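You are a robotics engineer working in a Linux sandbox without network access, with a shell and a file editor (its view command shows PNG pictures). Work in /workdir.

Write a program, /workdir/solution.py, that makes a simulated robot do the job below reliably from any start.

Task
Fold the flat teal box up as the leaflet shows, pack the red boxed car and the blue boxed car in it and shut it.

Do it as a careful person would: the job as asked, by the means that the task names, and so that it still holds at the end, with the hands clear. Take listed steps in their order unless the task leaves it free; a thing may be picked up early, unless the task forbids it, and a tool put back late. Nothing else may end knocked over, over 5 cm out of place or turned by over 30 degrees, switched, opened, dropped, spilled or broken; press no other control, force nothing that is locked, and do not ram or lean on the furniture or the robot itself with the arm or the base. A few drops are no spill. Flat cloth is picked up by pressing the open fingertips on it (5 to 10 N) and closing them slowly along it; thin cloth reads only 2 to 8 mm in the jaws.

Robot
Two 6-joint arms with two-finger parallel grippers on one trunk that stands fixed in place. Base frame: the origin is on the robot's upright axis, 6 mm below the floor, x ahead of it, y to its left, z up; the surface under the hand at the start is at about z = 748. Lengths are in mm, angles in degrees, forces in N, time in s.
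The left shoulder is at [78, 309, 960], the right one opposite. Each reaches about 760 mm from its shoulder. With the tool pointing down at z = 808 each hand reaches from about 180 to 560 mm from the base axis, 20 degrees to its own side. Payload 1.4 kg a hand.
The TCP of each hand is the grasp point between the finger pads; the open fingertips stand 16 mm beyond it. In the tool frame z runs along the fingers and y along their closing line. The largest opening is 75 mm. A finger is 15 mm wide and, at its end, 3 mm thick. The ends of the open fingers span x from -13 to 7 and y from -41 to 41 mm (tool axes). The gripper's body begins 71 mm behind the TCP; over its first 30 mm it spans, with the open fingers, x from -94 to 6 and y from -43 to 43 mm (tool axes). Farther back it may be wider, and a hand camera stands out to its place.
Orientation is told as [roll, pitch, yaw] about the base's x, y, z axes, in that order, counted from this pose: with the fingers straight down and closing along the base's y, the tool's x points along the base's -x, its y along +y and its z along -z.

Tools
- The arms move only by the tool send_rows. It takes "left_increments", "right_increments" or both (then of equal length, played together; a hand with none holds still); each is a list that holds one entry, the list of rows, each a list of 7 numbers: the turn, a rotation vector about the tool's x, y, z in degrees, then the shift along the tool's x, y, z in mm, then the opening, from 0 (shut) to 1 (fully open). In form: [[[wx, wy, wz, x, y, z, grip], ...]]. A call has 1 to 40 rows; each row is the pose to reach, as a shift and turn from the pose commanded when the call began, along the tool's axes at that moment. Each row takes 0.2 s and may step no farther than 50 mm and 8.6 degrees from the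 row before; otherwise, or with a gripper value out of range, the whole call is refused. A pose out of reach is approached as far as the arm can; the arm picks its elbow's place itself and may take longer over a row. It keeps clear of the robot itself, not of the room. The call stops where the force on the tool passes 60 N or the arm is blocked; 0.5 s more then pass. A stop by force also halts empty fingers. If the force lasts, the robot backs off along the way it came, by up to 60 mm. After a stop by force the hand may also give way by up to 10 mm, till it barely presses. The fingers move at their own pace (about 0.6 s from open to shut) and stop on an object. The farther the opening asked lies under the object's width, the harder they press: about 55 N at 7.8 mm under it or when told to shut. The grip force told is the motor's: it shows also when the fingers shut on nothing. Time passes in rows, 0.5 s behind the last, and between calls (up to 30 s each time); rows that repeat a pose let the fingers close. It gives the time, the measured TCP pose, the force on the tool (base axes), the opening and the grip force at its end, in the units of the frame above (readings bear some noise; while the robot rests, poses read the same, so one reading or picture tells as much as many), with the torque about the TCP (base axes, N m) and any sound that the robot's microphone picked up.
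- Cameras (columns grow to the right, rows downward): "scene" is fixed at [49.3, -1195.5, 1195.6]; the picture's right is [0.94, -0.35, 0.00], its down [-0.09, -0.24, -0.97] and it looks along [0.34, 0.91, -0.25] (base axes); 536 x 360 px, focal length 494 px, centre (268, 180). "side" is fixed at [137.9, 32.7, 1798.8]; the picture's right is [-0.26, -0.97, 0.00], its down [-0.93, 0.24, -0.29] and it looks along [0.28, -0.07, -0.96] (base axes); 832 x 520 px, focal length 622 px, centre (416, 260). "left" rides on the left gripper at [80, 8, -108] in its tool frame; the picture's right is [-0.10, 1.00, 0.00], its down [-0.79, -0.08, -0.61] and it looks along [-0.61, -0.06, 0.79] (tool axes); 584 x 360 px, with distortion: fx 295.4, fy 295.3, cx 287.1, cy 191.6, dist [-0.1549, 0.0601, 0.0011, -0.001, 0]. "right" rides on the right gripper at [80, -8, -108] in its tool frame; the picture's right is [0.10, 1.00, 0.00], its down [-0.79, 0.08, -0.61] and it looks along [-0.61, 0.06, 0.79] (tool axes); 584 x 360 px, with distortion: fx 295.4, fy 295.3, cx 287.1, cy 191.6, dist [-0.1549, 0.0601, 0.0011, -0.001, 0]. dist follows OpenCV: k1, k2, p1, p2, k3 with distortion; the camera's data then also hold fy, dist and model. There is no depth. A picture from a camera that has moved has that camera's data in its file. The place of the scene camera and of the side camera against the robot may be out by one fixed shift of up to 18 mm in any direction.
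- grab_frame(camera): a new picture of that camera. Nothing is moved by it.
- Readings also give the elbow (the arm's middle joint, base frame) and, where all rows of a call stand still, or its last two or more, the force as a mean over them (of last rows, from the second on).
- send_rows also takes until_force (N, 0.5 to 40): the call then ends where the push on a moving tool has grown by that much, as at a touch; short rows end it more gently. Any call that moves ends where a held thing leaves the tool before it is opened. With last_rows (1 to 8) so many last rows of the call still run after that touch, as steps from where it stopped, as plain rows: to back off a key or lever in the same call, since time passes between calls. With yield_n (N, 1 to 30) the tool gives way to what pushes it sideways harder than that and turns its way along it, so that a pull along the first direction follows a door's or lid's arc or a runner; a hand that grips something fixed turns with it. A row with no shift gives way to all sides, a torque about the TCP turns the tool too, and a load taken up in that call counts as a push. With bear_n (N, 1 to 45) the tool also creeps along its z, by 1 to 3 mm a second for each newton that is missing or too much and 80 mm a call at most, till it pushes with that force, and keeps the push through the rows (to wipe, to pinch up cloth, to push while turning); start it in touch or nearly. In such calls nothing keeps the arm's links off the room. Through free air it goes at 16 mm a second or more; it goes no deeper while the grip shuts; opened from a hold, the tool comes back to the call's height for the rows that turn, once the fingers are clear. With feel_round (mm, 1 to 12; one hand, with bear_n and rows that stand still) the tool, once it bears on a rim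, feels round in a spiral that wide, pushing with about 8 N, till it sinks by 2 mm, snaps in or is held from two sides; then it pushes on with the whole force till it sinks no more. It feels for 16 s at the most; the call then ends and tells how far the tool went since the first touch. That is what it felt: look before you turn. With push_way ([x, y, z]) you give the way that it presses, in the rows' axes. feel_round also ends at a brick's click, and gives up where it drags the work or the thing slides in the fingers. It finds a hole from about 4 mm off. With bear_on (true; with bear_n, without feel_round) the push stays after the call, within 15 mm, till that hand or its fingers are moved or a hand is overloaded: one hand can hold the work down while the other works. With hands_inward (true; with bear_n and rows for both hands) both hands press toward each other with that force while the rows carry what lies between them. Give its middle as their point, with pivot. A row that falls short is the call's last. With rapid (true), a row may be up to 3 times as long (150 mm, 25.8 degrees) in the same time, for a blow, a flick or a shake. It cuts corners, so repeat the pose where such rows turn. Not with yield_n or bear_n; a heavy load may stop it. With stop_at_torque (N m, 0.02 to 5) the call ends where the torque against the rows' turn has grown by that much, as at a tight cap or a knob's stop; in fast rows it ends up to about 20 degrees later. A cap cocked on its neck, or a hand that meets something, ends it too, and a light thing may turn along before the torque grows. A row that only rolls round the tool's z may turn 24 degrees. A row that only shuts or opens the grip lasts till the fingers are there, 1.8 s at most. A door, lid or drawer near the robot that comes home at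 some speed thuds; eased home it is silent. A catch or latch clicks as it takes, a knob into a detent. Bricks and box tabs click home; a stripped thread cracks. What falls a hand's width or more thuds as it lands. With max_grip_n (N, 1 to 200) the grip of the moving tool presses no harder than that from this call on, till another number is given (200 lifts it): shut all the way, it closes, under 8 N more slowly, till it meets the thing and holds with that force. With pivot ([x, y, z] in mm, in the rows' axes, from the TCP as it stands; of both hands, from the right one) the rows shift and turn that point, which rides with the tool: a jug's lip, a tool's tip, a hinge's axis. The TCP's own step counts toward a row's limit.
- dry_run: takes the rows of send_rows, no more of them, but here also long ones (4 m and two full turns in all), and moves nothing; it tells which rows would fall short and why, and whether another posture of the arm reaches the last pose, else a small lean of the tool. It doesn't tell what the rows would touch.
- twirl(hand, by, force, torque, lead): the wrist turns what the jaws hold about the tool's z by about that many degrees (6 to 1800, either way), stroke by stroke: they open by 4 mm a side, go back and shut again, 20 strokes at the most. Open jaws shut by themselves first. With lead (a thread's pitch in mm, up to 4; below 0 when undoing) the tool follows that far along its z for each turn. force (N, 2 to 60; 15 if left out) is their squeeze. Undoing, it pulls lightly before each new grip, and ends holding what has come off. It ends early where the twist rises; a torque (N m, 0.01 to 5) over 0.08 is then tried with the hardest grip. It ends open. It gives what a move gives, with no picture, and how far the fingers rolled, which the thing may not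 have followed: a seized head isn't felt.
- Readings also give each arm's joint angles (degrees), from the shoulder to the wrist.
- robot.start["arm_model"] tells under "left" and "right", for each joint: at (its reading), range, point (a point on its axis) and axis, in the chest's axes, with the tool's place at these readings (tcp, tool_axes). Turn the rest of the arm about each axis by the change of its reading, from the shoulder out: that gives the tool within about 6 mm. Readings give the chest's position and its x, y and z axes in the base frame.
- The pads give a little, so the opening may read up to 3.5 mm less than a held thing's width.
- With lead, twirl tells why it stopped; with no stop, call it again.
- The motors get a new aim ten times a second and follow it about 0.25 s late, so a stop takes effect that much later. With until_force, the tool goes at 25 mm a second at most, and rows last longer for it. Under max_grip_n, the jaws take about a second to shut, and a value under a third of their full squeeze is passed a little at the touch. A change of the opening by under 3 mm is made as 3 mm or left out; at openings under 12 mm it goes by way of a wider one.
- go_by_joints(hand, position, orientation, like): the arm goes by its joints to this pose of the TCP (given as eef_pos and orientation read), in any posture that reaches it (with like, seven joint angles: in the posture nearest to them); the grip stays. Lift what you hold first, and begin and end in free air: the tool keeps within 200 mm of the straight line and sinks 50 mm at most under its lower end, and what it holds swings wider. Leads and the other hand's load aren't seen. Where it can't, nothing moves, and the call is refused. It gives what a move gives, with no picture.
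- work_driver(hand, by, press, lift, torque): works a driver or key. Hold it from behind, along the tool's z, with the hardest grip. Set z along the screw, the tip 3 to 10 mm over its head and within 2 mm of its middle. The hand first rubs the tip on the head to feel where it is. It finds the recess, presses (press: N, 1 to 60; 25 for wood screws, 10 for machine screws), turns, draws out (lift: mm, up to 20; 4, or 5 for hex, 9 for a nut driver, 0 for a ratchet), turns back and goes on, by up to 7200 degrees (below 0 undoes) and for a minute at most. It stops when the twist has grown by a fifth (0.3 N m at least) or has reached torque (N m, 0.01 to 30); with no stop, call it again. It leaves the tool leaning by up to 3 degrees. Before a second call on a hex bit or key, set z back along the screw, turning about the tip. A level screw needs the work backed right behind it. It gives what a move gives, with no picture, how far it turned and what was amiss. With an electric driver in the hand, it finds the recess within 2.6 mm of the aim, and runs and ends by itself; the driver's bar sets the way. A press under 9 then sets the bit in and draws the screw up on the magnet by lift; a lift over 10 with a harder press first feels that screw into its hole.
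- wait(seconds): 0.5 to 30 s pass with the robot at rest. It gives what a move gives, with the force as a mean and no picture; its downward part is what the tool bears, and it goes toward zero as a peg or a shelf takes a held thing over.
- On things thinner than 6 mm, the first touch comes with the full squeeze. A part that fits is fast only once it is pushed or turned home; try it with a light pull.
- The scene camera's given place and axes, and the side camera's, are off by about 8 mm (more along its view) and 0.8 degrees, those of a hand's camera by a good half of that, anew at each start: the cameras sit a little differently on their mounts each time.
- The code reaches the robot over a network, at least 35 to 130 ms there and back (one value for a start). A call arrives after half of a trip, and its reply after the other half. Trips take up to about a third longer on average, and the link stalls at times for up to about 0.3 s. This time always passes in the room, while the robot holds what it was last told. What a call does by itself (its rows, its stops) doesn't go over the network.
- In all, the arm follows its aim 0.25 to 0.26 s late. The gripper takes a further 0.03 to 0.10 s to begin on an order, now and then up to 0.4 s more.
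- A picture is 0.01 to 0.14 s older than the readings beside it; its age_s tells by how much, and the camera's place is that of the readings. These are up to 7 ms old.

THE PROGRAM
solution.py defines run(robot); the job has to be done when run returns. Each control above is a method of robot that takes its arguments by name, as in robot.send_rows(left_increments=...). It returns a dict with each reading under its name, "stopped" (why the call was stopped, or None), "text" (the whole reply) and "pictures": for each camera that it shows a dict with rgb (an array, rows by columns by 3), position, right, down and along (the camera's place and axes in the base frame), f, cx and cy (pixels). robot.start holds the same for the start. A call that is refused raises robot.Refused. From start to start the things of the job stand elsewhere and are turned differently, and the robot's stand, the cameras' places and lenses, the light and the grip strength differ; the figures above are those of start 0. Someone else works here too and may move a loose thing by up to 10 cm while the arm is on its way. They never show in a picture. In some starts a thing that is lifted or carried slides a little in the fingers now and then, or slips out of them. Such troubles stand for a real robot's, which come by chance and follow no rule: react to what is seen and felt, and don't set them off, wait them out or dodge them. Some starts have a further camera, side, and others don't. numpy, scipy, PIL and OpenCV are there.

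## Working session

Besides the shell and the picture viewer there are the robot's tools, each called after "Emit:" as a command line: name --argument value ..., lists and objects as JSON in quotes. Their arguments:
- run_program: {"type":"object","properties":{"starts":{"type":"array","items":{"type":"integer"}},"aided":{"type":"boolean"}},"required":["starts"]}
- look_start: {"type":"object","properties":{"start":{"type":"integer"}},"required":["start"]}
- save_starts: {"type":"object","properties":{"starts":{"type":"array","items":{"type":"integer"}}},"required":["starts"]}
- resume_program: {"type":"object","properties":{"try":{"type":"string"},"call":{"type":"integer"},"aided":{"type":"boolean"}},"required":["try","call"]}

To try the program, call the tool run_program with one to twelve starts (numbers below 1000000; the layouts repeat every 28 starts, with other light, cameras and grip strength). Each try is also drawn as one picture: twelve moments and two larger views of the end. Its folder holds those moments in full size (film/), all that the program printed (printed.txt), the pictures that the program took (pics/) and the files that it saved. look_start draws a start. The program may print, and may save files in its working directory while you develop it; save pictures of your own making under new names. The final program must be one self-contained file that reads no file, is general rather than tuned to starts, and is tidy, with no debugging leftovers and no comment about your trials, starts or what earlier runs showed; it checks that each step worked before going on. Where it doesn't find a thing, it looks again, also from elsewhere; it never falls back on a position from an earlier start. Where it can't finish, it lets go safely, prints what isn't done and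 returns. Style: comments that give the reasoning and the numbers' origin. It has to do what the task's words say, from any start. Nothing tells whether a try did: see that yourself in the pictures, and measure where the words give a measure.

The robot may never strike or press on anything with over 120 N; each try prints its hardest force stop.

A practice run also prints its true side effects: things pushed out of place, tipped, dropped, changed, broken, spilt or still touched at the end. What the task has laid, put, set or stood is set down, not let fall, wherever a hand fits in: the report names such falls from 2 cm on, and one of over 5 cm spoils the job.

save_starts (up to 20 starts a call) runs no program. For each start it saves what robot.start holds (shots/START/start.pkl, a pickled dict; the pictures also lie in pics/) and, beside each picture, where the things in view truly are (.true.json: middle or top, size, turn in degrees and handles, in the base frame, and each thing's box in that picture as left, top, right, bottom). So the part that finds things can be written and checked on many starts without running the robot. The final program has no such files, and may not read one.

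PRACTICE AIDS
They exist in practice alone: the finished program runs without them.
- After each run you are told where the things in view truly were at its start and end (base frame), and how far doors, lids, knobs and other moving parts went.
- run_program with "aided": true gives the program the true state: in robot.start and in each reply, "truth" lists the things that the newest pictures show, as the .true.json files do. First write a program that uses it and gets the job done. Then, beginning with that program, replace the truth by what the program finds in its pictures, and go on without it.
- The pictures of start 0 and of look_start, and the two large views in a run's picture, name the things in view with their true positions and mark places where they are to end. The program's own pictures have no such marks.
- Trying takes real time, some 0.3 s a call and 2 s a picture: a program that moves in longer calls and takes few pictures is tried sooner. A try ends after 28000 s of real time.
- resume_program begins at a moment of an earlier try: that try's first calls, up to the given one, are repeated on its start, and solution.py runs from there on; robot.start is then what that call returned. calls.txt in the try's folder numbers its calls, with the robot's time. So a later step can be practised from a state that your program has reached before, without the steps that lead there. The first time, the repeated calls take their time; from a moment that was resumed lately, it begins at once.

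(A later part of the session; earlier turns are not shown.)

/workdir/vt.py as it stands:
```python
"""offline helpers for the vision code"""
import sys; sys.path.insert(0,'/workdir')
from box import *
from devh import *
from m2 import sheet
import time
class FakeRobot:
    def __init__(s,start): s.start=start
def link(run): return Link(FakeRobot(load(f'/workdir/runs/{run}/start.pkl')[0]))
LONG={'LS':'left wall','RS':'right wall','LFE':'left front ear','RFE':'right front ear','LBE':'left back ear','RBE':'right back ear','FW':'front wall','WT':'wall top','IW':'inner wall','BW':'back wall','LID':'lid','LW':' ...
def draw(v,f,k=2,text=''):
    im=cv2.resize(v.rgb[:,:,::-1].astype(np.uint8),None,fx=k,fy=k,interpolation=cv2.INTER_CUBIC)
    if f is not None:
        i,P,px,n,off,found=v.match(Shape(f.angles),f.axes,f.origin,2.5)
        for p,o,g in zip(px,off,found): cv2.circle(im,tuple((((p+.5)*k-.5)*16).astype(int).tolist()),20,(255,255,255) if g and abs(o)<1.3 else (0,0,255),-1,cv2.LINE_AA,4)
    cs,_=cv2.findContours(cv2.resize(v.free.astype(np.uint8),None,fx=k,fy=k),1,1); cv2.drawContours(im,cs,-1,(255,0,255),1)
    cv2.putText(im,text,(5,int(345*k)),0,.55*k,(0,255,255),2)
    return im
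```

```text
truly, parts that move: flat teal box right side turns from 90 (shut) to 0 (open) degrees: 0 at the start, 0 to 134.8 on the way, 89.6 at the end; flat teal box right front ear turns from 90 (shut) to 0 (open) degrees: -0 at the start, -1.1 to 153.7 on the way, 89.5 at the end; flat teal box right back ear turns from 90 (shut) to 0 (open) degrees: 0 at the start, -1.7 to 172 on the way, 89.4 at the end; flat teal box front wall turns from 90 (shut) to 0 (open) degrees: -0 at the start, -0 to 90.8 on the way, 89.3 at the end; flat teal box wall top turns from 90 (shut) to 0 (open) degrees: -0 at the start, -0 to 90.8 on the way, 89.4 at the end; flat teal box back wall turns from 90 (shut) to 0 (open) degrees: -0 at the start, -1.3 to 90.6 on the way, 87.2 at the end; flat teal box inner wall turns from 90 (shut) to 0 (open) degrees: 0 at the start, 0 to 121.1 on the way, 89.7 at the end; flat teal box left back ear turns from 90 (shut) to 0 (open) degrees: 0 at the start, -39.3 to 172 on the way, 91.1 at the end
stopped in row 9 (right hand): the held thing left the tool; the commanded pose is now the measured
The box is folded, packed and shut.

start 406: the program ran to its end; ended at 979 s after 540 calls; force stops 0; side effects: none; picture: runs/119_start406/film.png
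truly, at the start (base frame, mm): flat teal box middle [494.0, -13.0, 741.0], turned -166.0 degrees; boxed car middle [502.0, 323.0, 755.0], turned -118.0 degrees; flat teal box inside top [495.0, -14.0, 743.0], turned -166.0 degrees; boxed car middle [311.0, -27.0, 754.0], turned 141.0 degrees; finned valve cover middle [398.0, -411.0, 749.0], turned -96.0 degrees; carburetor middle [289.0, -399.0, 753.0], turned -96.0 degrees; model engine leaflet middle [563.0, -558.0, 872.0], turned -96.0 degrees; intake manifold middle [412.0, -332.0, 751.0], turned -96.0 degrees; crank pulley middle [302.0, -320.0, 749.0], turned -96.0 degrees; battery cover middle [330.0, 441.0, 752.0], turned -96.0 degrees; block battery middle [338.0, 520.0, 750.0], turned -96.0 degrees; knurled top nut middle [336.0, 596.0, 751.0], turned 174.0 degrees; square mast middle [473.0, 466.0, 824.0], turned -96.0 degrees; white lamp pod middle [342.0, 686.0, 752.0], turned -96.0 degrees; flat teal box right lid wing middle [453.0, -208.0, 741.0], turned to 0.0 degrees (shut 90.0, open 0.0); flat teal box lid flap middle [557.0, -262.0, 741.0], turned to 0.0 degrees (shut 90.0, open 0.0)
truly, at the end (base frame, mm): flat teal box middle [332.0, 34.0, 741.0], turned -155.0 degrees; boxed car middle [361.0, 39.0, 757.0], turned 114.0 degrees; flat teal box inside top [332.0, 33.0, 743.0], turned -155.0 degrees; boxed car middle [308.0, 16.0, 757.0], turned -66.0 degrees; crank pulley middle [302.0, -320.0, 749.0], turned -96.0 degrees; intake manifold middle [412.0, -332.0, 751.0], turned -96.0 degrees; flat teal box wall top middle [304.0, 94.0, 784.0], turned to 88.6 degrees (shut 90.0, open 0.0); flat teal box left front ear middle [349.0, 115.0, 763.0], turned to 89.5 degrees (shut 90.0,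 open 0.0); carburetor middle [289.0, -399.0, 753.0], turned -96.0 degrees; flat teal box front wall middle [303.0, 97.0, 763.0], turned to 89.3 degrees (shut 90.0, open 0.0); flat teal box inner wall middle [306.0, 91.0, 763.0], turned to 90.5 degrees (shut 90.0, open 0.0); flat teal box lid flap middle [307.0, 87.0, 764.0], turned to 85.4 degrees (shut 90.0, open 0.0); finned valve cover middle [398.0, -411.0, 749.0], turned -96.0 degrees; battery cover middle [330.0, 441.0, 752.0], turned -96.0 degrees; flat teal box right front ear middle [259.0, 74.0, 763.0], turned to 89.5 degrees (shut 90.0, open 0.0); flat teal box left side middle [401.0, 66.0, 763.0], turned to 89.4 degrees (shut 90.0, open 0.0)
truly, parts that move: flat teal box right lid wing turns from 90 (shut) to 0 (open) degrees: 0 at the start, 0 to 172 on the way, 90.3 at the end; flat teal box lid flap turns from 90 (shut) to 0 (open) degrees: 0 at the start, 0 to 125.9 on the way, 85.4 at the end; flat teal box right back ear turns from 90 (shut) to 0 (open) degrees: 0 at the start, -0.4 to 172 on the way, 89.4 at the end; flat teal box inner wall turns from 90 (shut) to 0 (open) degrees: 0 at the start, 0 to 119.5 on the way, 90.5 at the end; flat teal box right front ear turns from 90 (shut) to 0 (open) degrees: -0 at the start, -0 to 148.3 on the way, 89.5 at the end; flat teal box wall top turns from 90 (shut) to 0 (open) degrees: -0 at the start, -0 to 89.6 on the way, 88.6 at the end; flat teal box front wall turns from 90 (shut) to 0 (open) degrees: -0 at the start, -0 to 90.7 on the way, 89.3 at the end; flat teal box right side turns from 90 (shut) to 0 (open) degrees: 0 at the start, 0 to 133.4 on the way, 89.3 at the end
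stopped in row 9 (right hand): the held thing left the tool; the commanded pose is now the measured
The box is folded, packed and shut.

start 407: the program ran to its end; ended at 955 s after 537 calls; force stops 0; side effects: none; picture: runs/119_start407/film.png
truly, at the start (base frame, mm): flat teal box middle [441.0, 126.0, 743.0], turned -82.0 degrees; boxed car middle [302.0, 301.0, 755.0], turned -27.0 degrees; flat teal box inside top [442.0, 126.0, 744.0], turned -82.0 degrees; boxed car middle [479.0, -92.0, 755.0], turned 3.0 degrees; carburetor middle [378.0, -335.0, 754.0], turned -85.0 degrees; flat teal box left front ear middle [335.0, 210.0, 743.0], turned to -0.0 degrees (shut 90.0, open 0.0); crank pulley middle [377.0, -255.0, 750.0], turned -85.0 degrees; flat teal box left side middle [427.0, 223.0, 743.0], turned to 0.0 degrees (shut 90.0, open 0.0); flat teal box front wall middle [351.0, 114.0, 743.0], turned to -0.0 degrees (shut 90.0, open 0.0); flat teal box wall top middle [326.0, 110.0, 743.0], turned to -0.0 degrees (shut 90.0, open 0.0); flat teal box inner wall middle [302.0, 107.0, 743.0], turned to 0.0 degrees (shut 90.0, open 0.0); finned valve cover middle [488.0, -326.0, 751.0], turned -85.0 degrees; intake manifold middle [486.0, -246.0, 753.0], turned -85.0 degrees; flat teal box left back ear middle [516.0, 235.0, 743.0], turned to 0.0 degrees (shut 90.0, open 0.0); flat teal box right front ear middle [362.0, 16.0, 743.0], turned to -0.0 degrees (shut 90.0, open 0.0); flat teal box back wall middle [531.0, 138.0, 743.0], turned to -0.0 degrees (shut 90.0, open 0.0)
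truly, at the end (base frame, mm): flat teal box middle [334.0, 34.0, 743.0], turned -156.0 degrees; boxed car middle [364.0, 40.0, 758.0], turned -67.0 degrees; flat teal box inside top [335.0, 33.0, 744.0], turned -156.0 degrees; boxed car middle [308.0, 20.0, 758.0], turned 114.0 degrees; crank pulley middle [377.0, -255.0, 750.0], turned -85.0 degrees; carburetor middle [378.0, -335.0, 754.0], turned -85.0 degrees; flat teal box wall top middle [308.0, 95.0, 786.0], turned to 90.3 degrees (shut 90.0, open 0.0); flat teal box left front ear middle [353.0, 114.0, 765.0], turned to 89.5 degrees (shut 90.0, open 0.0); flat teal box front wall middle [307.0, 98.0, 765.0], turned to 89.3 degrees (shut 90.0, open 0.0); flat teal box inner wall middle [309.0, 91.0, 765.0], turned to 88.8 degrees (shut 90.0, open 0.0); flat teal box lid flap middle [311.0, 87.0, 762.0], turned to 83.9 degrees (shut 90.0, open 0.0); intake manifold middle [486.0, -246.0, 753.0], turned -85.0 degrees; flat teal box right front ear middle [263.0, 75.0, 765.0], turned to 89.5 degrees (shut 90.0, open 0.0); finned valve cover middle [488.0, -326.0, 751.0], turned -85.0 degrees; flat teal box right back ear middle [313.0, -47.0, 764.0], turned to 89.3 degrees (shut 90.0, open 0.0); flat teal box left side middle [404.0, 65.0, 765.0], turned to 89.7 degrees (shut 90.0, open 0.0)
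truly, parts that move: flat teal box left front ear turns from 90 (shut) to 0 (open) degrees: -0 at the start, -51.2 to 148.8 on the way, 89.5 at the end; flat teal box left side turns from 90 (shut) to 0 (open) degrees: 0 at the start, 0 to 153.1 on the way, 89.7 at the end; flat teal box front wall turns from 90 (shut) to 0 (open) degrees: -0 at the start, -0 to 90.7 on the way, 89.3 at the end; flat teal box wall top turns from 90 (shut) to 0 (open) degrees: -0 at the start, -0 to 91.6 on the way, 90.3 at the end; flat teal box inner wall turns from 90 (shut) to 0 (open) degrees: 0 at the start, 0 to 119 on the way, 88.8 at the end; flat teal box left back ear turns from 90 (shut) to 0 (open) degrees: 0 at the start, -51.2 to 172 on the way, 89.3 at the end; flat teal box right front ear turns from 90 (shut) to 0 (open) degrees: -0 at the start, -1.8 to 145.2 on the way, 89.5 at the end; flat teal box back wall turns from 90 (shut) to 0 (open) degrees: -0 at the start, -1.6 to 90.6 on the way, 87.3 at the end
the front wall does not bend over
The box is folded, packed and shut.

start 408: the program ran to its end; ended at 870 s after 471 calls; force stops 0; side effects: none; picture: runs/119_start408/film.png
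truly, at the start (base frame, mm): flat teal box middle [316.0, -48.0, 736.0], turned -104.0 degrees; boxed car middle [474.0, 129.0, 747.0], turned -169.0 degrees; flat teal box inside top [318.0, -48.0, 737.0], turned -104.0 degrees; boxed car middle [332.0, -304.0, 747.0], turned 126.0 degrees; square mast middle [415.0, 353.0, 821.0], turned -94.0 degrees; start tree base middle [421.0, 523.0, 755.0], turned -94.0 degrees; knurled top nut middle [273.0, 477.0, 746.0], turned 176.0 degrees; block battery middle [278.0, 402.0, 745.0], turned -94.0 degrees; white lamp pod middle [275.0, 568.0, 746.0], turned -94.0 degrees; flat teal box right back ear middle [380.0, -164.0, 736.0], turned to 0.0 degrees (shut 90.0, open 0.0); flat teal box right side middle [293.0, -143.0, 736.0], turned to 0.0 degrees (shut 90.0, open 0.0); battery cover middle [273.0, 322.0, 747.0], turned -94.0 degrees; flat teal box right lid wing middle [469.0, -176.0, 736.0], turned to 0.0 degrees (shut 90.0, open 0.0); flat teal box back wall middle [404.0, -69.0, 736.0], turned to -0.0 degrees (shut 90.0, open 0.0); start tree leaflet middle [620.0, 510.0, 867.0], turned -94.0 degrees; flat teal box right front ear middle [203.0, -121.0, 736.0], turned to -0.0 degrees (shut 90.0, open 0.0)
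truly, at the end (base frame, mm): flat teal box middle [334.0, 42.0, 736.0], turned -157.0 degrees; boxed car middle [361.0, 54.0, 750.0], turned 113.0 degrees; flat teal box inside top [335.0, 40.0, 737.0], turned -157.0 degrees; boxed car middle [309.0, 25.0, 750.0], turned -67.0 degrees; square mast middle [415.0, 353.0, 821.0], turned -94.0 degrees; battery cover middle [273.0, 322.0, 747.0], turned -94.0 degrees; flat teal box wall top middle [309.0, 103.0, 779.0], turned to 88.2 degrees (shut 90.0, open 0.0); flat teal box left front ear middle [355.0, 122.0, 758.0], turned to 89.5 degrees (shut 90.0, open 0.0); block battery middle [278.0, 402.0, 745.0], turned -94.0 degrees; flat teal box front wall middle [308.0, 106.0, 758.0], turned to 89.3 degrees (shut 90.0, open 0.0); flat teal box inner wall middle [311.0, 99.0, 758.0], turned to 90.8 degrees (shut 90.0, open 0.0); flat teal box lid flap middle [312.0, 95.0, 758.0], turned to 84.8 degrees (shut 90.0, open 0.0); flat teal box right front ear middle [263.0, 84.0, 758.0], turned to 89.5 degrees (shut 90.0, open 0.0); crank pulley middle [273.0, -439.0, 743.0], turned -94.0 degrees; intake manifold middle [383.0, -447.0, 746.0], turned -94.0 degrees; flat teal box left side middle [405.0, 71.0, 758.0], turned to 89.5 degrees (shut 90.0, open 0.0)
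truly, parts that move: flat teal box right back ear turns from 90 (shut) to 0 (open) degrees: 0 at the start, -0.8 to 172 on the way, 89.4 at the end; flat teal box right side turns from 90 (shut) to 0 (open) degrees: 0 at the start, 0 to 133.1 on the way, 89.5 at the end; flat teal box right lid wing turns from 90 (shut) to 0 (open) degrees: 0 at the start, 0 to 172 on the way, 90 at the end; flat teal box back wall turns from 90 (shut) to 0 (open) degrees: -0 at the start, -1.1 to 90.6 on the way, 87.2 at the end; flat teal box right front ear turns from 90 (shut) to 0 (open) degrees: -0 at the start, -0 to 145.4 on the way, 89.5 at the end; flat teal box left front ear turns from 90 (shut) to 0 (open) degrees: -0 at the start, -62 to 137.1 on the way, 89.5 at the end; flat teal box left side turns from 90 (shut) to 0 (open) degrees: 0 at the start, 0 to 156.5 on the way, 89.5 at the end; flat teal box left back ear turns from 90 (shut) to 0 (open) degrees: 0 at the start, -61.9 to 172 on the way, 89.4 at the end
The box is folded, packed and shut.

start 409: the program ran to its end; ended at 882 s after 517 calls; force stops 0; side effects: none; picture: runs/119_start409/film.png
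truly, at the start (base frame, mm): flat teal box middle [339.0, -50.0, 749.0], turned -84.0 degrees; boxed car middle [398.0, 164.0, 761.0], turned 133.0 degrees; flat teal box inside top [341.0, -50.0, 750.0], turned -84.0 degrees; boxed car middle [265.0, -247.0, 761.0], turned 58.0 degrees; square mast middle [323.0, 385.0, 830.0], turned -85.0 degrees; flat teal box right side middle [349.0, -148.0, 749.0], turned to 0.0 degrees (shut 90.0, open 0.0); block battery middle [180.0, 414.0, 758.0], turned -85.0 degrees; start tree base middle [304.0, 554.0, 767.0], turned -85.0 degrees; flat teal box right front ear middle [256.0, -157.0, 749.0], turned to -0.0 degrees (shut 90.0, open 0.0); flat teal box right back ear middle [438.0, -138.0, 749.0], turned to 0.0 degrees (shut 90.0, open 0.0); knurled top nut middle [164.0, 488.0, 758.0], turned -175.0 degrees; battery cover middle [186.0, 334.0, 760.0], turned -85.0 degrees; flat teal box front wall middle [249.0, -59.0, 749.0], turned to -0.0 degrees (shut 90.0, open 0.0); flat teal box back wall middle [429.0, -41.0, 749.0], turned to -0.0 degrees (shut 90.0, open 0.0); flat teal box wall top middle [224.0, -62.0, 749.0], turned to -0.0 degrees (shut 90.0, open 0.0); start tree leaflet middle [502.0, 570.0, 880.0], turned -85.0 degrees
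truly, at the end (base frame, mm): flat teal box middle [332.0, 30.0, 749.0], turned -154.0 degrees; boxed car middle [361.0, 37.0, 764.0], turned 117.0 degrees; flat teal box inside top [333.0, 28.0, 750.0], turned -154.0 degrees; boxed car middle [306.0, 15.0, 764.0], turned 117.0 degrees; square mast middle [323.0, 385.0, 830.0], turned -85.0 degrees; flat teal box wall top middle [303.0, 89.0, 792.0], turned to 88.1 degrees (shut 90.0, open 0.0); flat teal box left front ear middle [348.0, 111.0, 770.0], turned to 89.5 degrees (shut 90.0, open 0.0); battery cover middle [186.0, 334.0, 760.0], turned -85.0 degrees; flat teal box front wall middle [302.0, 92.0, 770.0], turned to 89.3 degrees (shut 90.0, open 0.0); flat teal box inner wall middle [305.0, 86.0, 771.0], turned to 90.9 degrees (shut 90.0, open 0.0); flat teal box lid flap middle [307.0, 82.0, 769.0], turned to 84.7 degrees (shut 90.0, open 0.0); intake manifold middle [406.0, -411.0, 759.0], turned -85.0 degrees; flat teal box right front ear middle [259.0, 67.0, 770.0], turned to 89.5 degrees (shut 90.0, open 0.0); block battery middle [180.0, 414.0, 758.0], turned -85.0 degrees; flat teal box left side middle [401.0, 63.0, 770.0], turned to 89.6 degrees (shut 90.0, open 0.0); flat teal box left lid wing middle [399.0, 57.0, 773.0], turned to 90.6 degrees (shut 90.0, open 0.0)
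truly, parts that move: flat teal box right side turns from 90 (shut) to 0 (open) degrees: 0 at the start, 0 to 133.2 on the way, 89.6 at the end; flat teal box right front ear turns from 90 (shut) to 0 (open) degrees: -0 at the start, -0.1 to 147 on the way, 89.5 at the end; flat teal box right back ear turns from 90 (shut) to 0 (open) degrees: 0 at the start, -0.6 to 172 on the way, 89.9 at the end; flat teal box front wall turns from 90 (shut) to 0 (open) degrees: -0 at the start, -0 to 90.7 on the way, 89.3 at the end; flat teal box back wall turns from 90 (shut) to 0 (open) degrees: -0 at the start, -2 to 90.6 on the way, 87.6 at the end; flat teal box wall top turns from 90 (shut) to 0 (open) degrees: -0 at the start, -0 to 89.8 on the way, 88.1 at the end; flat teal box left side turns from 90 (shut) to 0 (open) degrees: 0 at the start, 0 to 156 on the way, 89.6 at the end; flat teal box left back ear turns from 90 (shut) to 0 (open) degrees: 0 at the start, -59.9 to 172 on the way, 90 at the end
stopped in row 9 (right hand): the held thing left the tool; the commanded pose is now the measured
The box is folded, packed and shut.

start 410: the program ran to its end; ended at 883 s after 490 calls; force stops 0; side effects: none; picture: runs/119_start410/film.png
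truly, at the start (base frame, mm): flat teal box middle [418.0, 56.0, 733.0], turned -90.0 degrees; boxed car middle [300.0, 221.0, 746.0], turned 164.0 degrees; flat teal box inside top [420.0, 56.0, 735.0], turned -90.0 degrees; boxed car middle [359.0, -219.0, 747.0], turned 114.0 degrees; flat teal box left front ear middle [326.0, 155.0, 733.0], turned to -0.0 degrees (shut 90.0, open 0.0); flat teal box left side middle [419.0, 154.0, 733.0], turned to 0.0 degrees (shut 90.0, open 0.0); flat teal box front wall middle [327.0, 57.0, 733.0], turned to -0.0 degrees (shut 90.0, open 0.0); flat teal box wall top middle [302.0, 57.0, 733.0], turned to -0.0 degrees (shut 90.0, open 0.0); flat teal box inner wall middle [278.0, 57.0, 733.0], turned to 0.0 degrees (shut 90.0, open 0.0); flat teal box left back ear middle [509.0, 154.0, 733.0], turned to 0.0 degrees (shut 90.0, open 0.0); flat teal box right front ear middle [325.0, -41.0, 733.0], turned to -0.0 degrees (shut 90.0, open 0.0); flat teal box back wall middle [509.0, 56.0, 733.0], turned to -0.0 degrees (shut 90.0, open 0.0); crank pulley middle [302.0, -292.0, 740.0], turned -97.0 degrees; flat teal box right side middle [418.0, -42.0, 733.0], turned to 0.0 degrees (shut 90.0, open 0.0); intake manifold middle [411.0, -305.0, 745.0], turned -97.0 degrees; flat teal box left lid wing middle [597.0, 144.0, 733.0], turned to 0.0 degrees (shut 90.0, open 0.0)
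truly, at the end (base frame, mm): flat teal box middle [333.0, 33.0, 733.0], turned -156.0 degrees; boxed car middle [360.0, 39.0, 749.0], turned 115.0 degrees; flat teal box inside top [334.0, 32.0, 735.0], turned -156.0 degrees; boxed car middle [310.0, 16.0, 749.0], turned -65.0 degrees; crank pulley middle [302.0, -292.0, 740.0], turned -97.0 degrees; carburetor middle [288.0, -371.0, 745.0], turned -97.0 degrees; intake manifold middle [411.0, -305.0, 745.0], turned -97.0 degrees; flat teal box wall top middle [306.0, 93.0, 777.0], turned to 89.0 degrees (shut 90.0, open 0.0); flat teal box left front ear middle [351.0, 114.0, 755.0], turned to 89.5 degrees (shut 90.0, open 0.0); finned valve cover middle [397.0, -384.0, 741.0], turned -97.0 degrees; flat teal box front wall middle [305.0, 96.0, 755.0], turned to 89.3 degrees (shut 90.0, open 0.0); flat teal box inner wall middle [308.0, 90.0, 755.0], turned to 90.1 degrees (shut 90.0, open 0.0); flat teal box lid flap middle [309.0, 86.0, 755.0], turned to 84.8 degrees (shut 90.0, open 0.0); flat teal box right front ear middle [261.0, 73.0, 755.0], turned to 89.5 degrees (shut 90.0, open 0.0); battery cover middle [342.0, 468.0, 745.0], turned -97.0 degrees; flat teal box right back ear middle [312.0, -48.0, 755.0], turned to 89.3 degrees (shut 90.0, open 0.0)
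truly, parts that move: flat teal box left front ear turns from 90 (shut) to 0 (open) degrees: -0 at the start, -37.9 to 150.9 on the way, 89.5 at the end; flat teal box left side turns from 90 (shut) to 0 (open) degrees: 0 at the start, 0 to 149.4 on the way, 89.7 at the end; flat teal box front wall turns from 90 (shut) to 0 (open) degrees: -0 at the start, -0 to 90.7 on the way, 89.3 at the end; flat teal box wall top turns from 90 (shut) to 0 (open) degrees: -0 at the start, -0 to 90.2 on the way, 89 at the end; flat teal box inner wall turns from 90 (shut) to 0 (open) degrees: 0 at the start, 0 to 121.2 on the way, 90.1 at the end; flat teal box left back ear turns from 90 (shut) to 0 (open) degrees: 0 at the start, -37.8 to 172 on the way, 90.5 at the end; flat teal box right front ear turns from 90 (shut) to 0 (open) degrees: -0 at the start, -0 to 148.7 on the way, 89.5 at the end; flat teal box back wall turns from 90 (shut) to 0 (open) degrees: -0 at the start, -1.1 to 90.6 on the way, 87.2 at the end
The box is folded, packed and shut.

start 411: the program ran to its end; ended at 891 s after 468 calls; force stops 0; side effects: none; picture: runs/119_start411/film.png
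truly, at the start (base frame, mm): flat teal box middle [308.0, 77.0, 742.0], turned -86.0 degrees; boxed car middle [414.0, 380.0, 756.0], turned 46.0 degrees; flat teal box inside top [310.0, 78.0, 744.0], turned -86.0 degrees; boxed car middle [313.0, -111.0, 756.0], turned 173.0 degrees; flat teal box right side middle [315.0, -21.0, 742.0], turned to 0.0 degrees (shut 90.0, open 0.0); flat teal box right front ear middle [223.0, -27.0, 742.0], turned to -0.0 degrees (shut 90.0, open 0.0); flat teal box front wall middle [218.0, 71.0, 742.0], turned to -0.0 degrees (shut 90.0, open 0.0); flat teal box right back ear middle [405.0, -14.0, 742.0], turned to 0.0 degrees (shut 90.0, open 0.0); flat teal box wall top middle [193.0, 69.0, 742.0], turned to -0.0 degrees (shut 90.0, open 0.0); flat teal box inner wall middle [169.0, 68.0, 742.0], turned to -0.0 degrees (shut 90.0, open 0.0); square mast middle [347.0, 528.0, 823.0], turned -85.0 degrees; flat teal box back wall middle [399.0, 84.0, 742.0], turned to -0.0 degrees (shut 90.0, open 0.0); flat teal box left back ear middle [392.0, 181.0, 742.0], turned to 0.0 degrees (shut 90.0, open 0.0); flat teal box left side middle [302.0, 175.0, 742.0], turned to 0.0 degrees (shut 90.0, open 0.0); battery cover middle [212.0, 475.0, 753.0], turned -85.0 degrees; flat teal box right lid wing middle [493.0, 2.0, 742.0], turned to 0.0 degrees (shut 90.0, open 0.0)
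truly, at the end (base frame, mm): flat teal box middle [332.0, 33.0, 742.0], turned -156.0 degrees; boxed car middle [361.0, 43.0, 759.0], turned -66.0 degrees; flat teal box inside top [333.0, 31.0, 744.0], turned -156.0 degrees; boxed car middle [309.0, 17.0, 759.0], turned -66.0 degrees; crank pulley middle [333.0, -277.0, 749.0], turned -85.0 degrees; carburetor middle [335.0, -357.0, 753.0], turned -85.0 degrees; intake manifold middle [442.0, -267.0, 753.0], turned -85.0 degrees; flat teal box wall top middle [305.0, 93.0, 785.0], turned to 88.2 degrees (shut 90.0, open 0.0); flat teal box left front ear middle [350.0, 113.0, 764.0], turned to 89.5 degrees (shut 90.0, open 0.0); flat teal box front wall middle [304.0, 96.0, 764.0], turned to 89.3 degrees (shut 90.0, open 0.0); finned valve cover middle [445.0, -347.0, 750.0], turned -85.0 degrees; flat teal box inner wall middle [307.0, 90.0, 764.0], turned to 90.9 degrees (shut 90.0, open 0.0); flat teal box lid flap middle [309.0, 85.0, 763.0], turned to 84.7 degrees (shut 90.0, open 0.0); flat teal box right front ear middle [260.0, 73.0, 764.0], turned to 89.5 degrees (shut 90.0, open 0.0); flat teal box right back ear middle [311.0, -49.0, 764.0], turned to 89.7 degrees (shut 90.0, open 0.0); flat teal box left side middle [402.0, 64.0, 764.0], turned to 89.6 degrees (shut 90.0, open 0.0)
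truly, parts that move: flat teal box right side turns from 90 (shut) to 0 (open) degrees: 0 at the start, 0 to 134.6 on the way, 89.6 at the end; flat teal box right front ear turns from 90 (shut) to 0 (open) degrees: -0 at the start, -0.9 to 148.4 on the way, 89.5 at the end; flat teal box front wall turns from 90 (shut) to 0 (open) degrees: -0 at the start, -0 to 90.7 on the way, 89.3 at the end; flat teal box right back ear turns from 90 (shut) to 0 (open) degrees: 0 at the start, -1.5 to 172 on the way, 89.7 at the end; flat teal box wall top turns from 90 (shut) to 0 (open) degrees: -0 at the start, -0 to 89.4 on the way, 88.2 at the end; flat teal box inner wall turns from 90 (shut) to 0 (open) degrees: -0 at the start, -0 to 119.9 on the way, 90.9 at the end; flat teal box back wall turns from 90 (shut) to 0 (open) degrees: -0 at the start, -0.6 to 90.6 on the way, 87.5 at the end; flat teal box left back ear turns from 90 (shut) to 0 (open) degrees: 0 at the start, -62.5 to 172 on the way, 90.1 at the end
the blank is not in sight
The box is folded, packed and shut.
```

View /workdir/runs/119_start400/film.png

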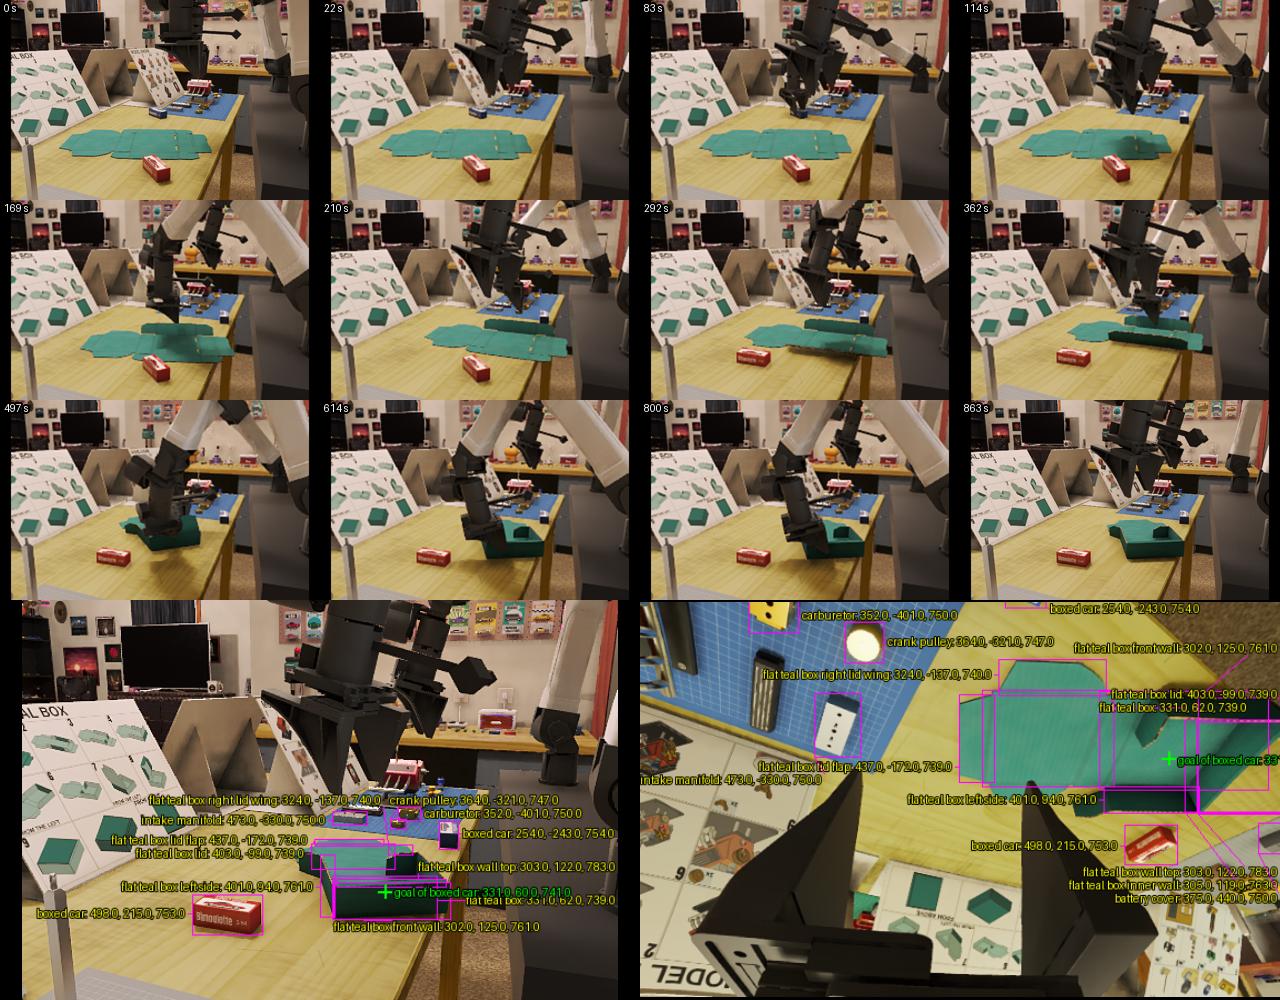

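```bash
cd /workdir && ls runs/119_start400 runs/119_start400/pics | head -150 && sed -n 200,330p runs/119_start400/calls.txt | cut -c1-160 | grep -n -i "grab\|go_by" ; cat rl.py; cat w_all.py; cat devh.py
```

```text
runs/119_start400:
calls.txt
film
film.png
pics
printed.txt
solution.py

runs/119_start400/pics:
000_left.json
000_left.png
000_right.json
000_right.png
000_scene.json
000_scene.png
000_side.json
000_side.png
003_left.json
003_left.png
005_left.json
005_left.png
008_left.json
008_left.png
011_left.json
011_left.png
014_right.json
014_right.png
017_right.json
017_right.png
019_right.json
019_right.png
022_right.json
022_right.png
026_right.json
026_right.png
077_right.json
077_right.png
081_right.json
081_right.png
087_right.json
087_right.png
092_left.json
092_left.png
102_left.json
102_left.png
112_left.json
112_left.png
123_left.json
123_left.png
128_right.json
128_right.png
139_right.json
139_right.png
142_left.json
142_left.png
187_left.json
187_left.png
191_left.json
191_left.png
211_left.json
211_left.png
216_right.json
216_right.png
225_right.json
225_right.png
230_right.json
230_right.png
240_right.json
240_right.png
245_right.json
245_right.png
255_right.json
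255_right.png
258_left.json
258_left.png
261_right.json
261_right.png
272_left.json
272_left.png
275_right.json
275_right.png
278_left.json
278_left.png
289_right.json
289_right.png
292_right.json
292_right.png
295_right.json
295_right.png
304_left.json
304_left.png
311_left.json
311_left.png
314_left.json
314_left.png
359_left.json
359_left.png
366_right.json
366_right.png
372_right.json
372_right.png
376_right.json
376_right.png
388_left.json
388_left.png
391_left.json
391_left.png
398_right.json
398_right.png
401_right.json
401_right.png
413_left.json
413_left.png
416_left.json
416_left.png
423_right.json
423_right.png
426_right.json
426_right.png
438_left.json
438_left.png
442_left.json
442_left.png
448_right.json
448_right.png
451_right.json
451_right.png
463_left.json
463_left.png
467_left.json
467_left.png
473_right.json
473_right.png
476_right.json
476_right.png
488_left.json
488_left.png
492_left.json
492_left.png
498_right.json
498_right.png
501_right.json
501_right.png
513_left.json
513_left.png
516_left.json
516_left.png
523_right.json
523_right.png
526_right.json
8:207 348.4 s grab_frame
13:212 356.2 s grab_frame
22:221 369.4 s grab_frame
25:224 374.2 s grab_frame
28:227 378.6 s grab_frame
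37:236 402.4 s grab_frame
40:239 408.1 s grab_frame
43:242 411.7 s grab_frame
53:252 434.1 s grab_frame
56:255 439.9 s grab_frame
59:258 442.7 s grab_frame
67:266 459.8 s grab_frame
73:272 473.4 s grab_frame
76:275 477.4 s grab_frame
118:317 553.4 s grab_frame
125:324 567.7 s grab_frame
131:330 581.0 s grab_frame
"""replay looks: rl.py run:n run:n ... -> v/rl.png"""
from vt import *
import box
def rebuild(run,L):
    job=Job(FakeRobot(load(f'/workdir/runs/{run}/start.pkl')[0]))
    for a,(q,w,e) in zip(job.arms,L['arms']): a.q,a.width,a.errors=q,w,e
    job.arms[L['h']=='right'].shift=L.get('shift',NOTHING)
    job.frame=Frame(*L['frame']); job.angles=dict(L['angles']); job.unsure=dict(L['unsure']); job.link.picture=lambda a:L['c']
    DEV.dry=True; DEV.box=L['box']; DEV.ang=L['ang']
    try: DEV.off=pickle.load(open(f'/workdir/runs/{run}/state_1.pkl','rb'))[3]
    except Exception:
        import glob; g=glob.glob(f'/workdir/runs/*_{run.split("_")[1]}/state_*.pkl'); DEV.off=pickle.load(open(sorted(g)[-1],'rb'))[3] if g else None
    return job,job.arms[L['h']=='right']
def replay(run,L):
    job,arm=rebuild(run,L); got=[]
    DEV.look=lambda j,v,f,t:got.append((v,f))
    try: job.look(arm)
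    except Trouble as e: pass
    return job,*got[-1]
if __name__=='__main__':
    ims=[]
    for a in sys.argv[1:]:
        run,n=a.split(':'); run=run if 'start' in run else run.replace('_','_start'); L=[l for l in load(f'/workdir/runs/{run}/looks.pkl') if l['n']==int(n)][-1]
        job,v,f=replay(run,L); ims.append(draw(v,f,1.3,f'{a} {f.share:.2f}/{f.found} {DEV.rel(f.frame)}'))
    ims+=[ims[0]*0]*(len(ims)%2 if len(ims)>1 else 0)
    cv2.imwrite('/workdir/v/rl.png',np.vstack([np.hstack(ims[i:i+2]) for i in range(0,len(ims),2)]))
import sys; sys.path.insert(0,'/workdir')
import box,traceback,glob
from box import *
from devh import *
box.ATTEMPTS=5; box.print=lambda *a:0
def run(robot):
    k0=0
    if robot.start['t']>1:
        f=[f for f in sorted(glob.glob('/workdir/runs/*/state_*.pkl')) if f[14:17]>='073']
        key=[*robot.start['left_eef_pos'],*robot.start['right_eef_pos']]
        f=min(f[::-1],key=lambda f:round(norm(np.concatenate([a.reading[0] for a in pickle.load(open(f,'rb'))[0].arms])-key),2))
        job=DEV.restore(robot,f); k0=int(f[f.rindex('_')+1:-4]); DEV.say('FROM',f)
    else: job=Job(Counted(robot))
    DEV.dump('start.pkl',load(f[:f.rindex('/')]+'/start.pkl')[0] if k0 else {k:v for k,v in robot.start.items() if k!='pictures'})
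    for k in range(k0,len(STEPS)):
        if k>k0: DEV.save(job,k)
        if not job.attempt(STEPS[k][1]): print('FAILED',k); return
    DEV.say('DONE')
"""development hooks: logging, truth, checkpoints"""
import pickle, numpy as np
from lib0 import SHORT
np.set_printoptions(precision=1,suppress=True,linewidth=170)
LONG={v:k for k,v in {'LS':'left wall','RS':'right wall','LFE':'left front ear','RFE':'right front ear','LBE':'left back ear','RBE':'right back ear','FW':'front wall','WT':'wall top','IW':'inner wall','BW':'back wall','LID':'lid','LW':'left wing','RW':'right wing','FL':'flap'}.items()}
def load(path):
    f=open(path,'rb'); L=[]
    while 1:
        try: L.append(pickle.load(f))
        except EOFError: return L
class Counted:
    def __init__(s,r): s._r=r; s.start=r.start; s.Refused=r.Refused; DEV.take(r.start)
    def __getattr__(s,k):
        f=getattr(s._r,k)
        def g(**a):
            DEV.n+=1; r=f(**a); DEV.take(r); return r
        return g
class Dev:
    n=0; t=0; tips=[]; ang={}; seen={}; box=None; cars=[]; truth=[]; verbose=True; dry=False
    def take(s,r):
        s.t=r.get('t',s.t); s.truth=r.get('truth',[]); cars=[]
        for t in s.truth:
            n=t['name']
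            if n=='flat teal box': s.box=[*t['centre'],(t['yaw']+270)%360-180,t['tilt']]
            elif n[14:] in SHORT: s.ang[SHORT[n[14:]]]=t['now']
            elif n=='boxed car': cars.append(t)
        s.cars=cars
    def dump(s,name,x):
        if not s.dry:
            with open(name,'ab') as f: pickle.dump(x,f)
    def say(s,*a):
        if not s.dry:
            with open('dev.txt','a') as f: print(f'{s.n} {s.t:.0f}s',*a,file=f)
    def log(s,link,todo):
        r=link.reply; note=[l for l in r['text'].split('\n') if not l.startswith(('stops so far','t:','left_','right_','left joints','right joints','chest','truth'))]
        if note: s.say('NOTE',note)
        s.dump('log.pkl',dict(n=s.n,t=r['t'],cars=s.cars,box=s.box,**{a.name:dict(frm=a.sent,path=np.array([q for q,_ in todo.get(a,[])[:40]]),q=a.q,w=a.width,bias=a.bias,F=r[a.name+'_ft_force'],tip=a.tip(),pose=a.pose()) for a in link.arms}))
    def note(s,tag,arm=None,side=None):
        ch=' '.join(f'{k}{v:.0f}' for k,v in sorted(s.ang.items()) if abs(v-s.seen.get(k,0))>1.5 and not s.seen.update({k:v}))
        b=s.box and ' '.join(f'{x:.0f}' for x in s.box)
        s.say(tag,*([arm.tip(side),arm.width,f'g{arm.squeeze:.0f}'] if arm else []),'' if b==s.seen.get('box') else f'<{b}>',ch); s.seen['box']=b
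    off=None
    def rel(s,frame):
        "frame error against the truth, in the box's axes, less the calibration's own shift"
        from box import Frame,vec,wrap
        if not s.box or s.off is None: return ''
        t=Frame(s.off.to_base(vec(*s.box[:3])),s.box[3]+s.off.yaw); return np.r_[t.from_base(frame.origin),wrap(frame.yaw-t.yaw)]
    def anchor(s,job):
        from box import Frame,vec,turn,Z
        if not s.box: return
        y=job.frame.yaw-s.box[3]; s.off=Frame(job.frame.origin-turn(Z*y)@vec(*s.box[:3]),y); s.say('anchor',job.frame.origin-s.box[:3],round(y,1))
        for c in job.cars: s.car(job,[],c)
    def keep(s,job,view,**k):
        a=view.arm; s.dump('looks.pkl',dict(n=s.n,h=a.name,c=view.lens,q=view.q,arms=[(b.q,b.width,b.errors) for b in job.arms],shift=a.shift,frame=tuple(job.frame),angles=dict(job.angles),unsure=dict(job.unsure),ang=dict(s.ang),box=s.box,cars=s.cars,**k))
    def look(s,job,view,fit,tag):
        s.keep(job,view,tag=tag,fit=(fit.angles,fit.axes,fit.origin))
        if tag=='survey': return
        d=np.sqrt(np.diag(fit.covariance))[6:]
        s.say(tag,view.arm.name[0],f'{fit.share:.2f}/{fit.found}',s.rel(fit.frame),*[f"{LONG[k]}{'?' if k in job.unsure else ''}{a:.0f}/{s.ang.get(LONG[k],0):.0f}~{e:.1f}" for (k,a),e in zip(fit.angles.items(),d) if k in LONG and (k in job.unsure or s.ang and abs(a-s.ang.get(LONG[k],0))>4)])
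    def tips_seen(s,job,arm,side,tag=''):
        "both fingertips in the box frame as the camera tells them, against the readings"
        from box import View,UNCALIBRATED,vec,turn
        if s.dry: return
        v=View(arm,job.link.picture(arm)); ang={k:s.ang.get(n,0) for k,n in LONG.items()}
        f=v.fit(arm.frame,ang,UNCALIBRATED,reaches=(16,12,8,5,2.5,2.5)); p,R=arm.pose()
        s.keep(job,v,tag='tips')
        s.note(f"{tag} {f.share:.2f}/{f.found} seen {(p+arm.fingertip(R,arm.width,arm.frame.axes@side)-f.origin)@f.axes} {(p+arm.fingertip(R,arm.width,-arm.frame.axes@side)-f.origin)@f.axes} read {arm.tip(-side)} F{job.link.reply[arm.name+'_ft_force']} g{job.link.reply[arm.name+'_finger_force']}",arm,side)
    def trouble(s,e):
        import traceback
        s.note('TROUBLE '+str(e)+' '+' '.join(f'{f.name}:{f.lineno}' for f in traceback.extract_tb(e.__traceback__)[1:] if f.name not in ('expect','go','move','play')))
    def views(s,job):
        from box import vec,tool
        for arm,vp in ((job.left,(325,60,75,-10,75,260)),(job.left,(325,60,115,10,115,240)),(job.right,(325,-60,156,10,156,240))):
            try: arm.travel(job.viewpoint(arm,*vp)); s.peek(job,arm); job.park(arm)
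            except Exception as e: s.say('view',e)
    def peek(s,job,arm):
        from box import View
        if not s.dry: s.keep(job,View(arm,job.link.picture(arm)),tag='peek')
    def car(s,job,views,colour):
        from box import wrap,vec
        c=job.cars[colour]; e=''
        if views: s.keep(job,views[-1],tag='car',colour=colour,car=tuple(c))
        if s.cars and s.off is not None:
            t=min(s.cars,key=lambda t:np.linalg.norm(t['centre']-c.place)); e=np.r_[(c.place-s.off.to_base(t['centre']))[:2],wrap(c.yaw-t['yaw']-s.off.yaw,180)]
        s.say('car',colour,c.place,f'{c.yaw:.0f} score {c.score:.2f} err',e)
    def slip(s,job,view,colour,seen,held):
        if s.dry: return
        s.keep(job,view,tag='slip',colour=colour,car=tuple(seen)); p,R=view.arm.pose(); e=''
        if s.cars: t=min(s.cars,key=lambda t:np.linalg.norm(t['centre']-p)); e=f"true {(t['centre']-p)@R} tilt {t['tilt']}"
        s.say('slip',colour,(seen.place-held)@R,seen.length,job.cars[colour].length,f'{seen.score:.2f}',e)
    def save(s,job,name):
        if s.dry: return
        l=job.link; r,rep=l.robot,l.reply; l.robot=l.reply=None
        pickle.dump((job,s.n,s.ang,s.off),open(f'state_{name}.pkl','wb')); l.robot,l.reply=r,rep; s.say('SAVED',name)
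    def restore(s,robot,path):
        job,s.n,ang,s.off=pickle.load(open(path,'rb')); s.ang.update(ang); job.link.robot=Counted(robot); job.link.reply=robot.start; job.link.__dict__.setdefault("clicks",0); return job
DEV=Dev()
```

```bash
cd /workdir && python - <<'E'
import cv2,numpy as np
n=['359_left','366_right','372_right','376_right','388_left','401_right']
im=[cv2.imread(f'runs/119_start400/pics/{k}.png') for k in n]
for i,k in zip(im,n): cv2.putText(i,k,(5,15),0,0.5,(0,255,255))
cv2.imwrite('v/a.png',np.vstack([np.hstack(im[i:i+2]) for i in (0,2,4)]))
E
sed -n 310,350p runs/119_start400/calls.txt | cut -c1-100
```

```text
310 535.8 s send_rows
311 538.4 s send_rows
312 540.0 s send_rows
313 544.1 s send_rows
314 547.7 s send_rows
315 550.3 s send_rows
316 553.3 s send_rows
317 553.4 s grab_frame
318 554.9 s send_rows
319 556.7 s send_rows
320 558.9 s send_rows
321 562.8 s send_rows
322 564.2 s send_rows
323 567.6 s send_rows
324 567.7 s grab_frame
325 569.2 s send_rows
326 570.8 s send_rows
327 576.3 s send_rows
328 579.7 s send_rows
329 580.9 s send_rows
330 581.0 s grab_frame
331 582.7 s send_rows
332 585.6 s send_rows
333 585.6 s grab_frame
334 586.9 s send_rows
335 587.8 s send_rows
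336 589.6 s send_rows
337 590.6 s send_rows
338 591.6 s send_rows
339 593.4 s send_rows
340 595.6 s send_rows
341 596.4 s go_by_joints
342 599.4 s send_rows
343 600.2 s go_by_joints
344 602.6 s send_rows
345 602.7 s grab_frame
346 605.4 s send_rows
347 608.0 s send_rows
348 608.1 s grab_frame
349 610.3 s send_rows
350 612.1 s send_rows
```

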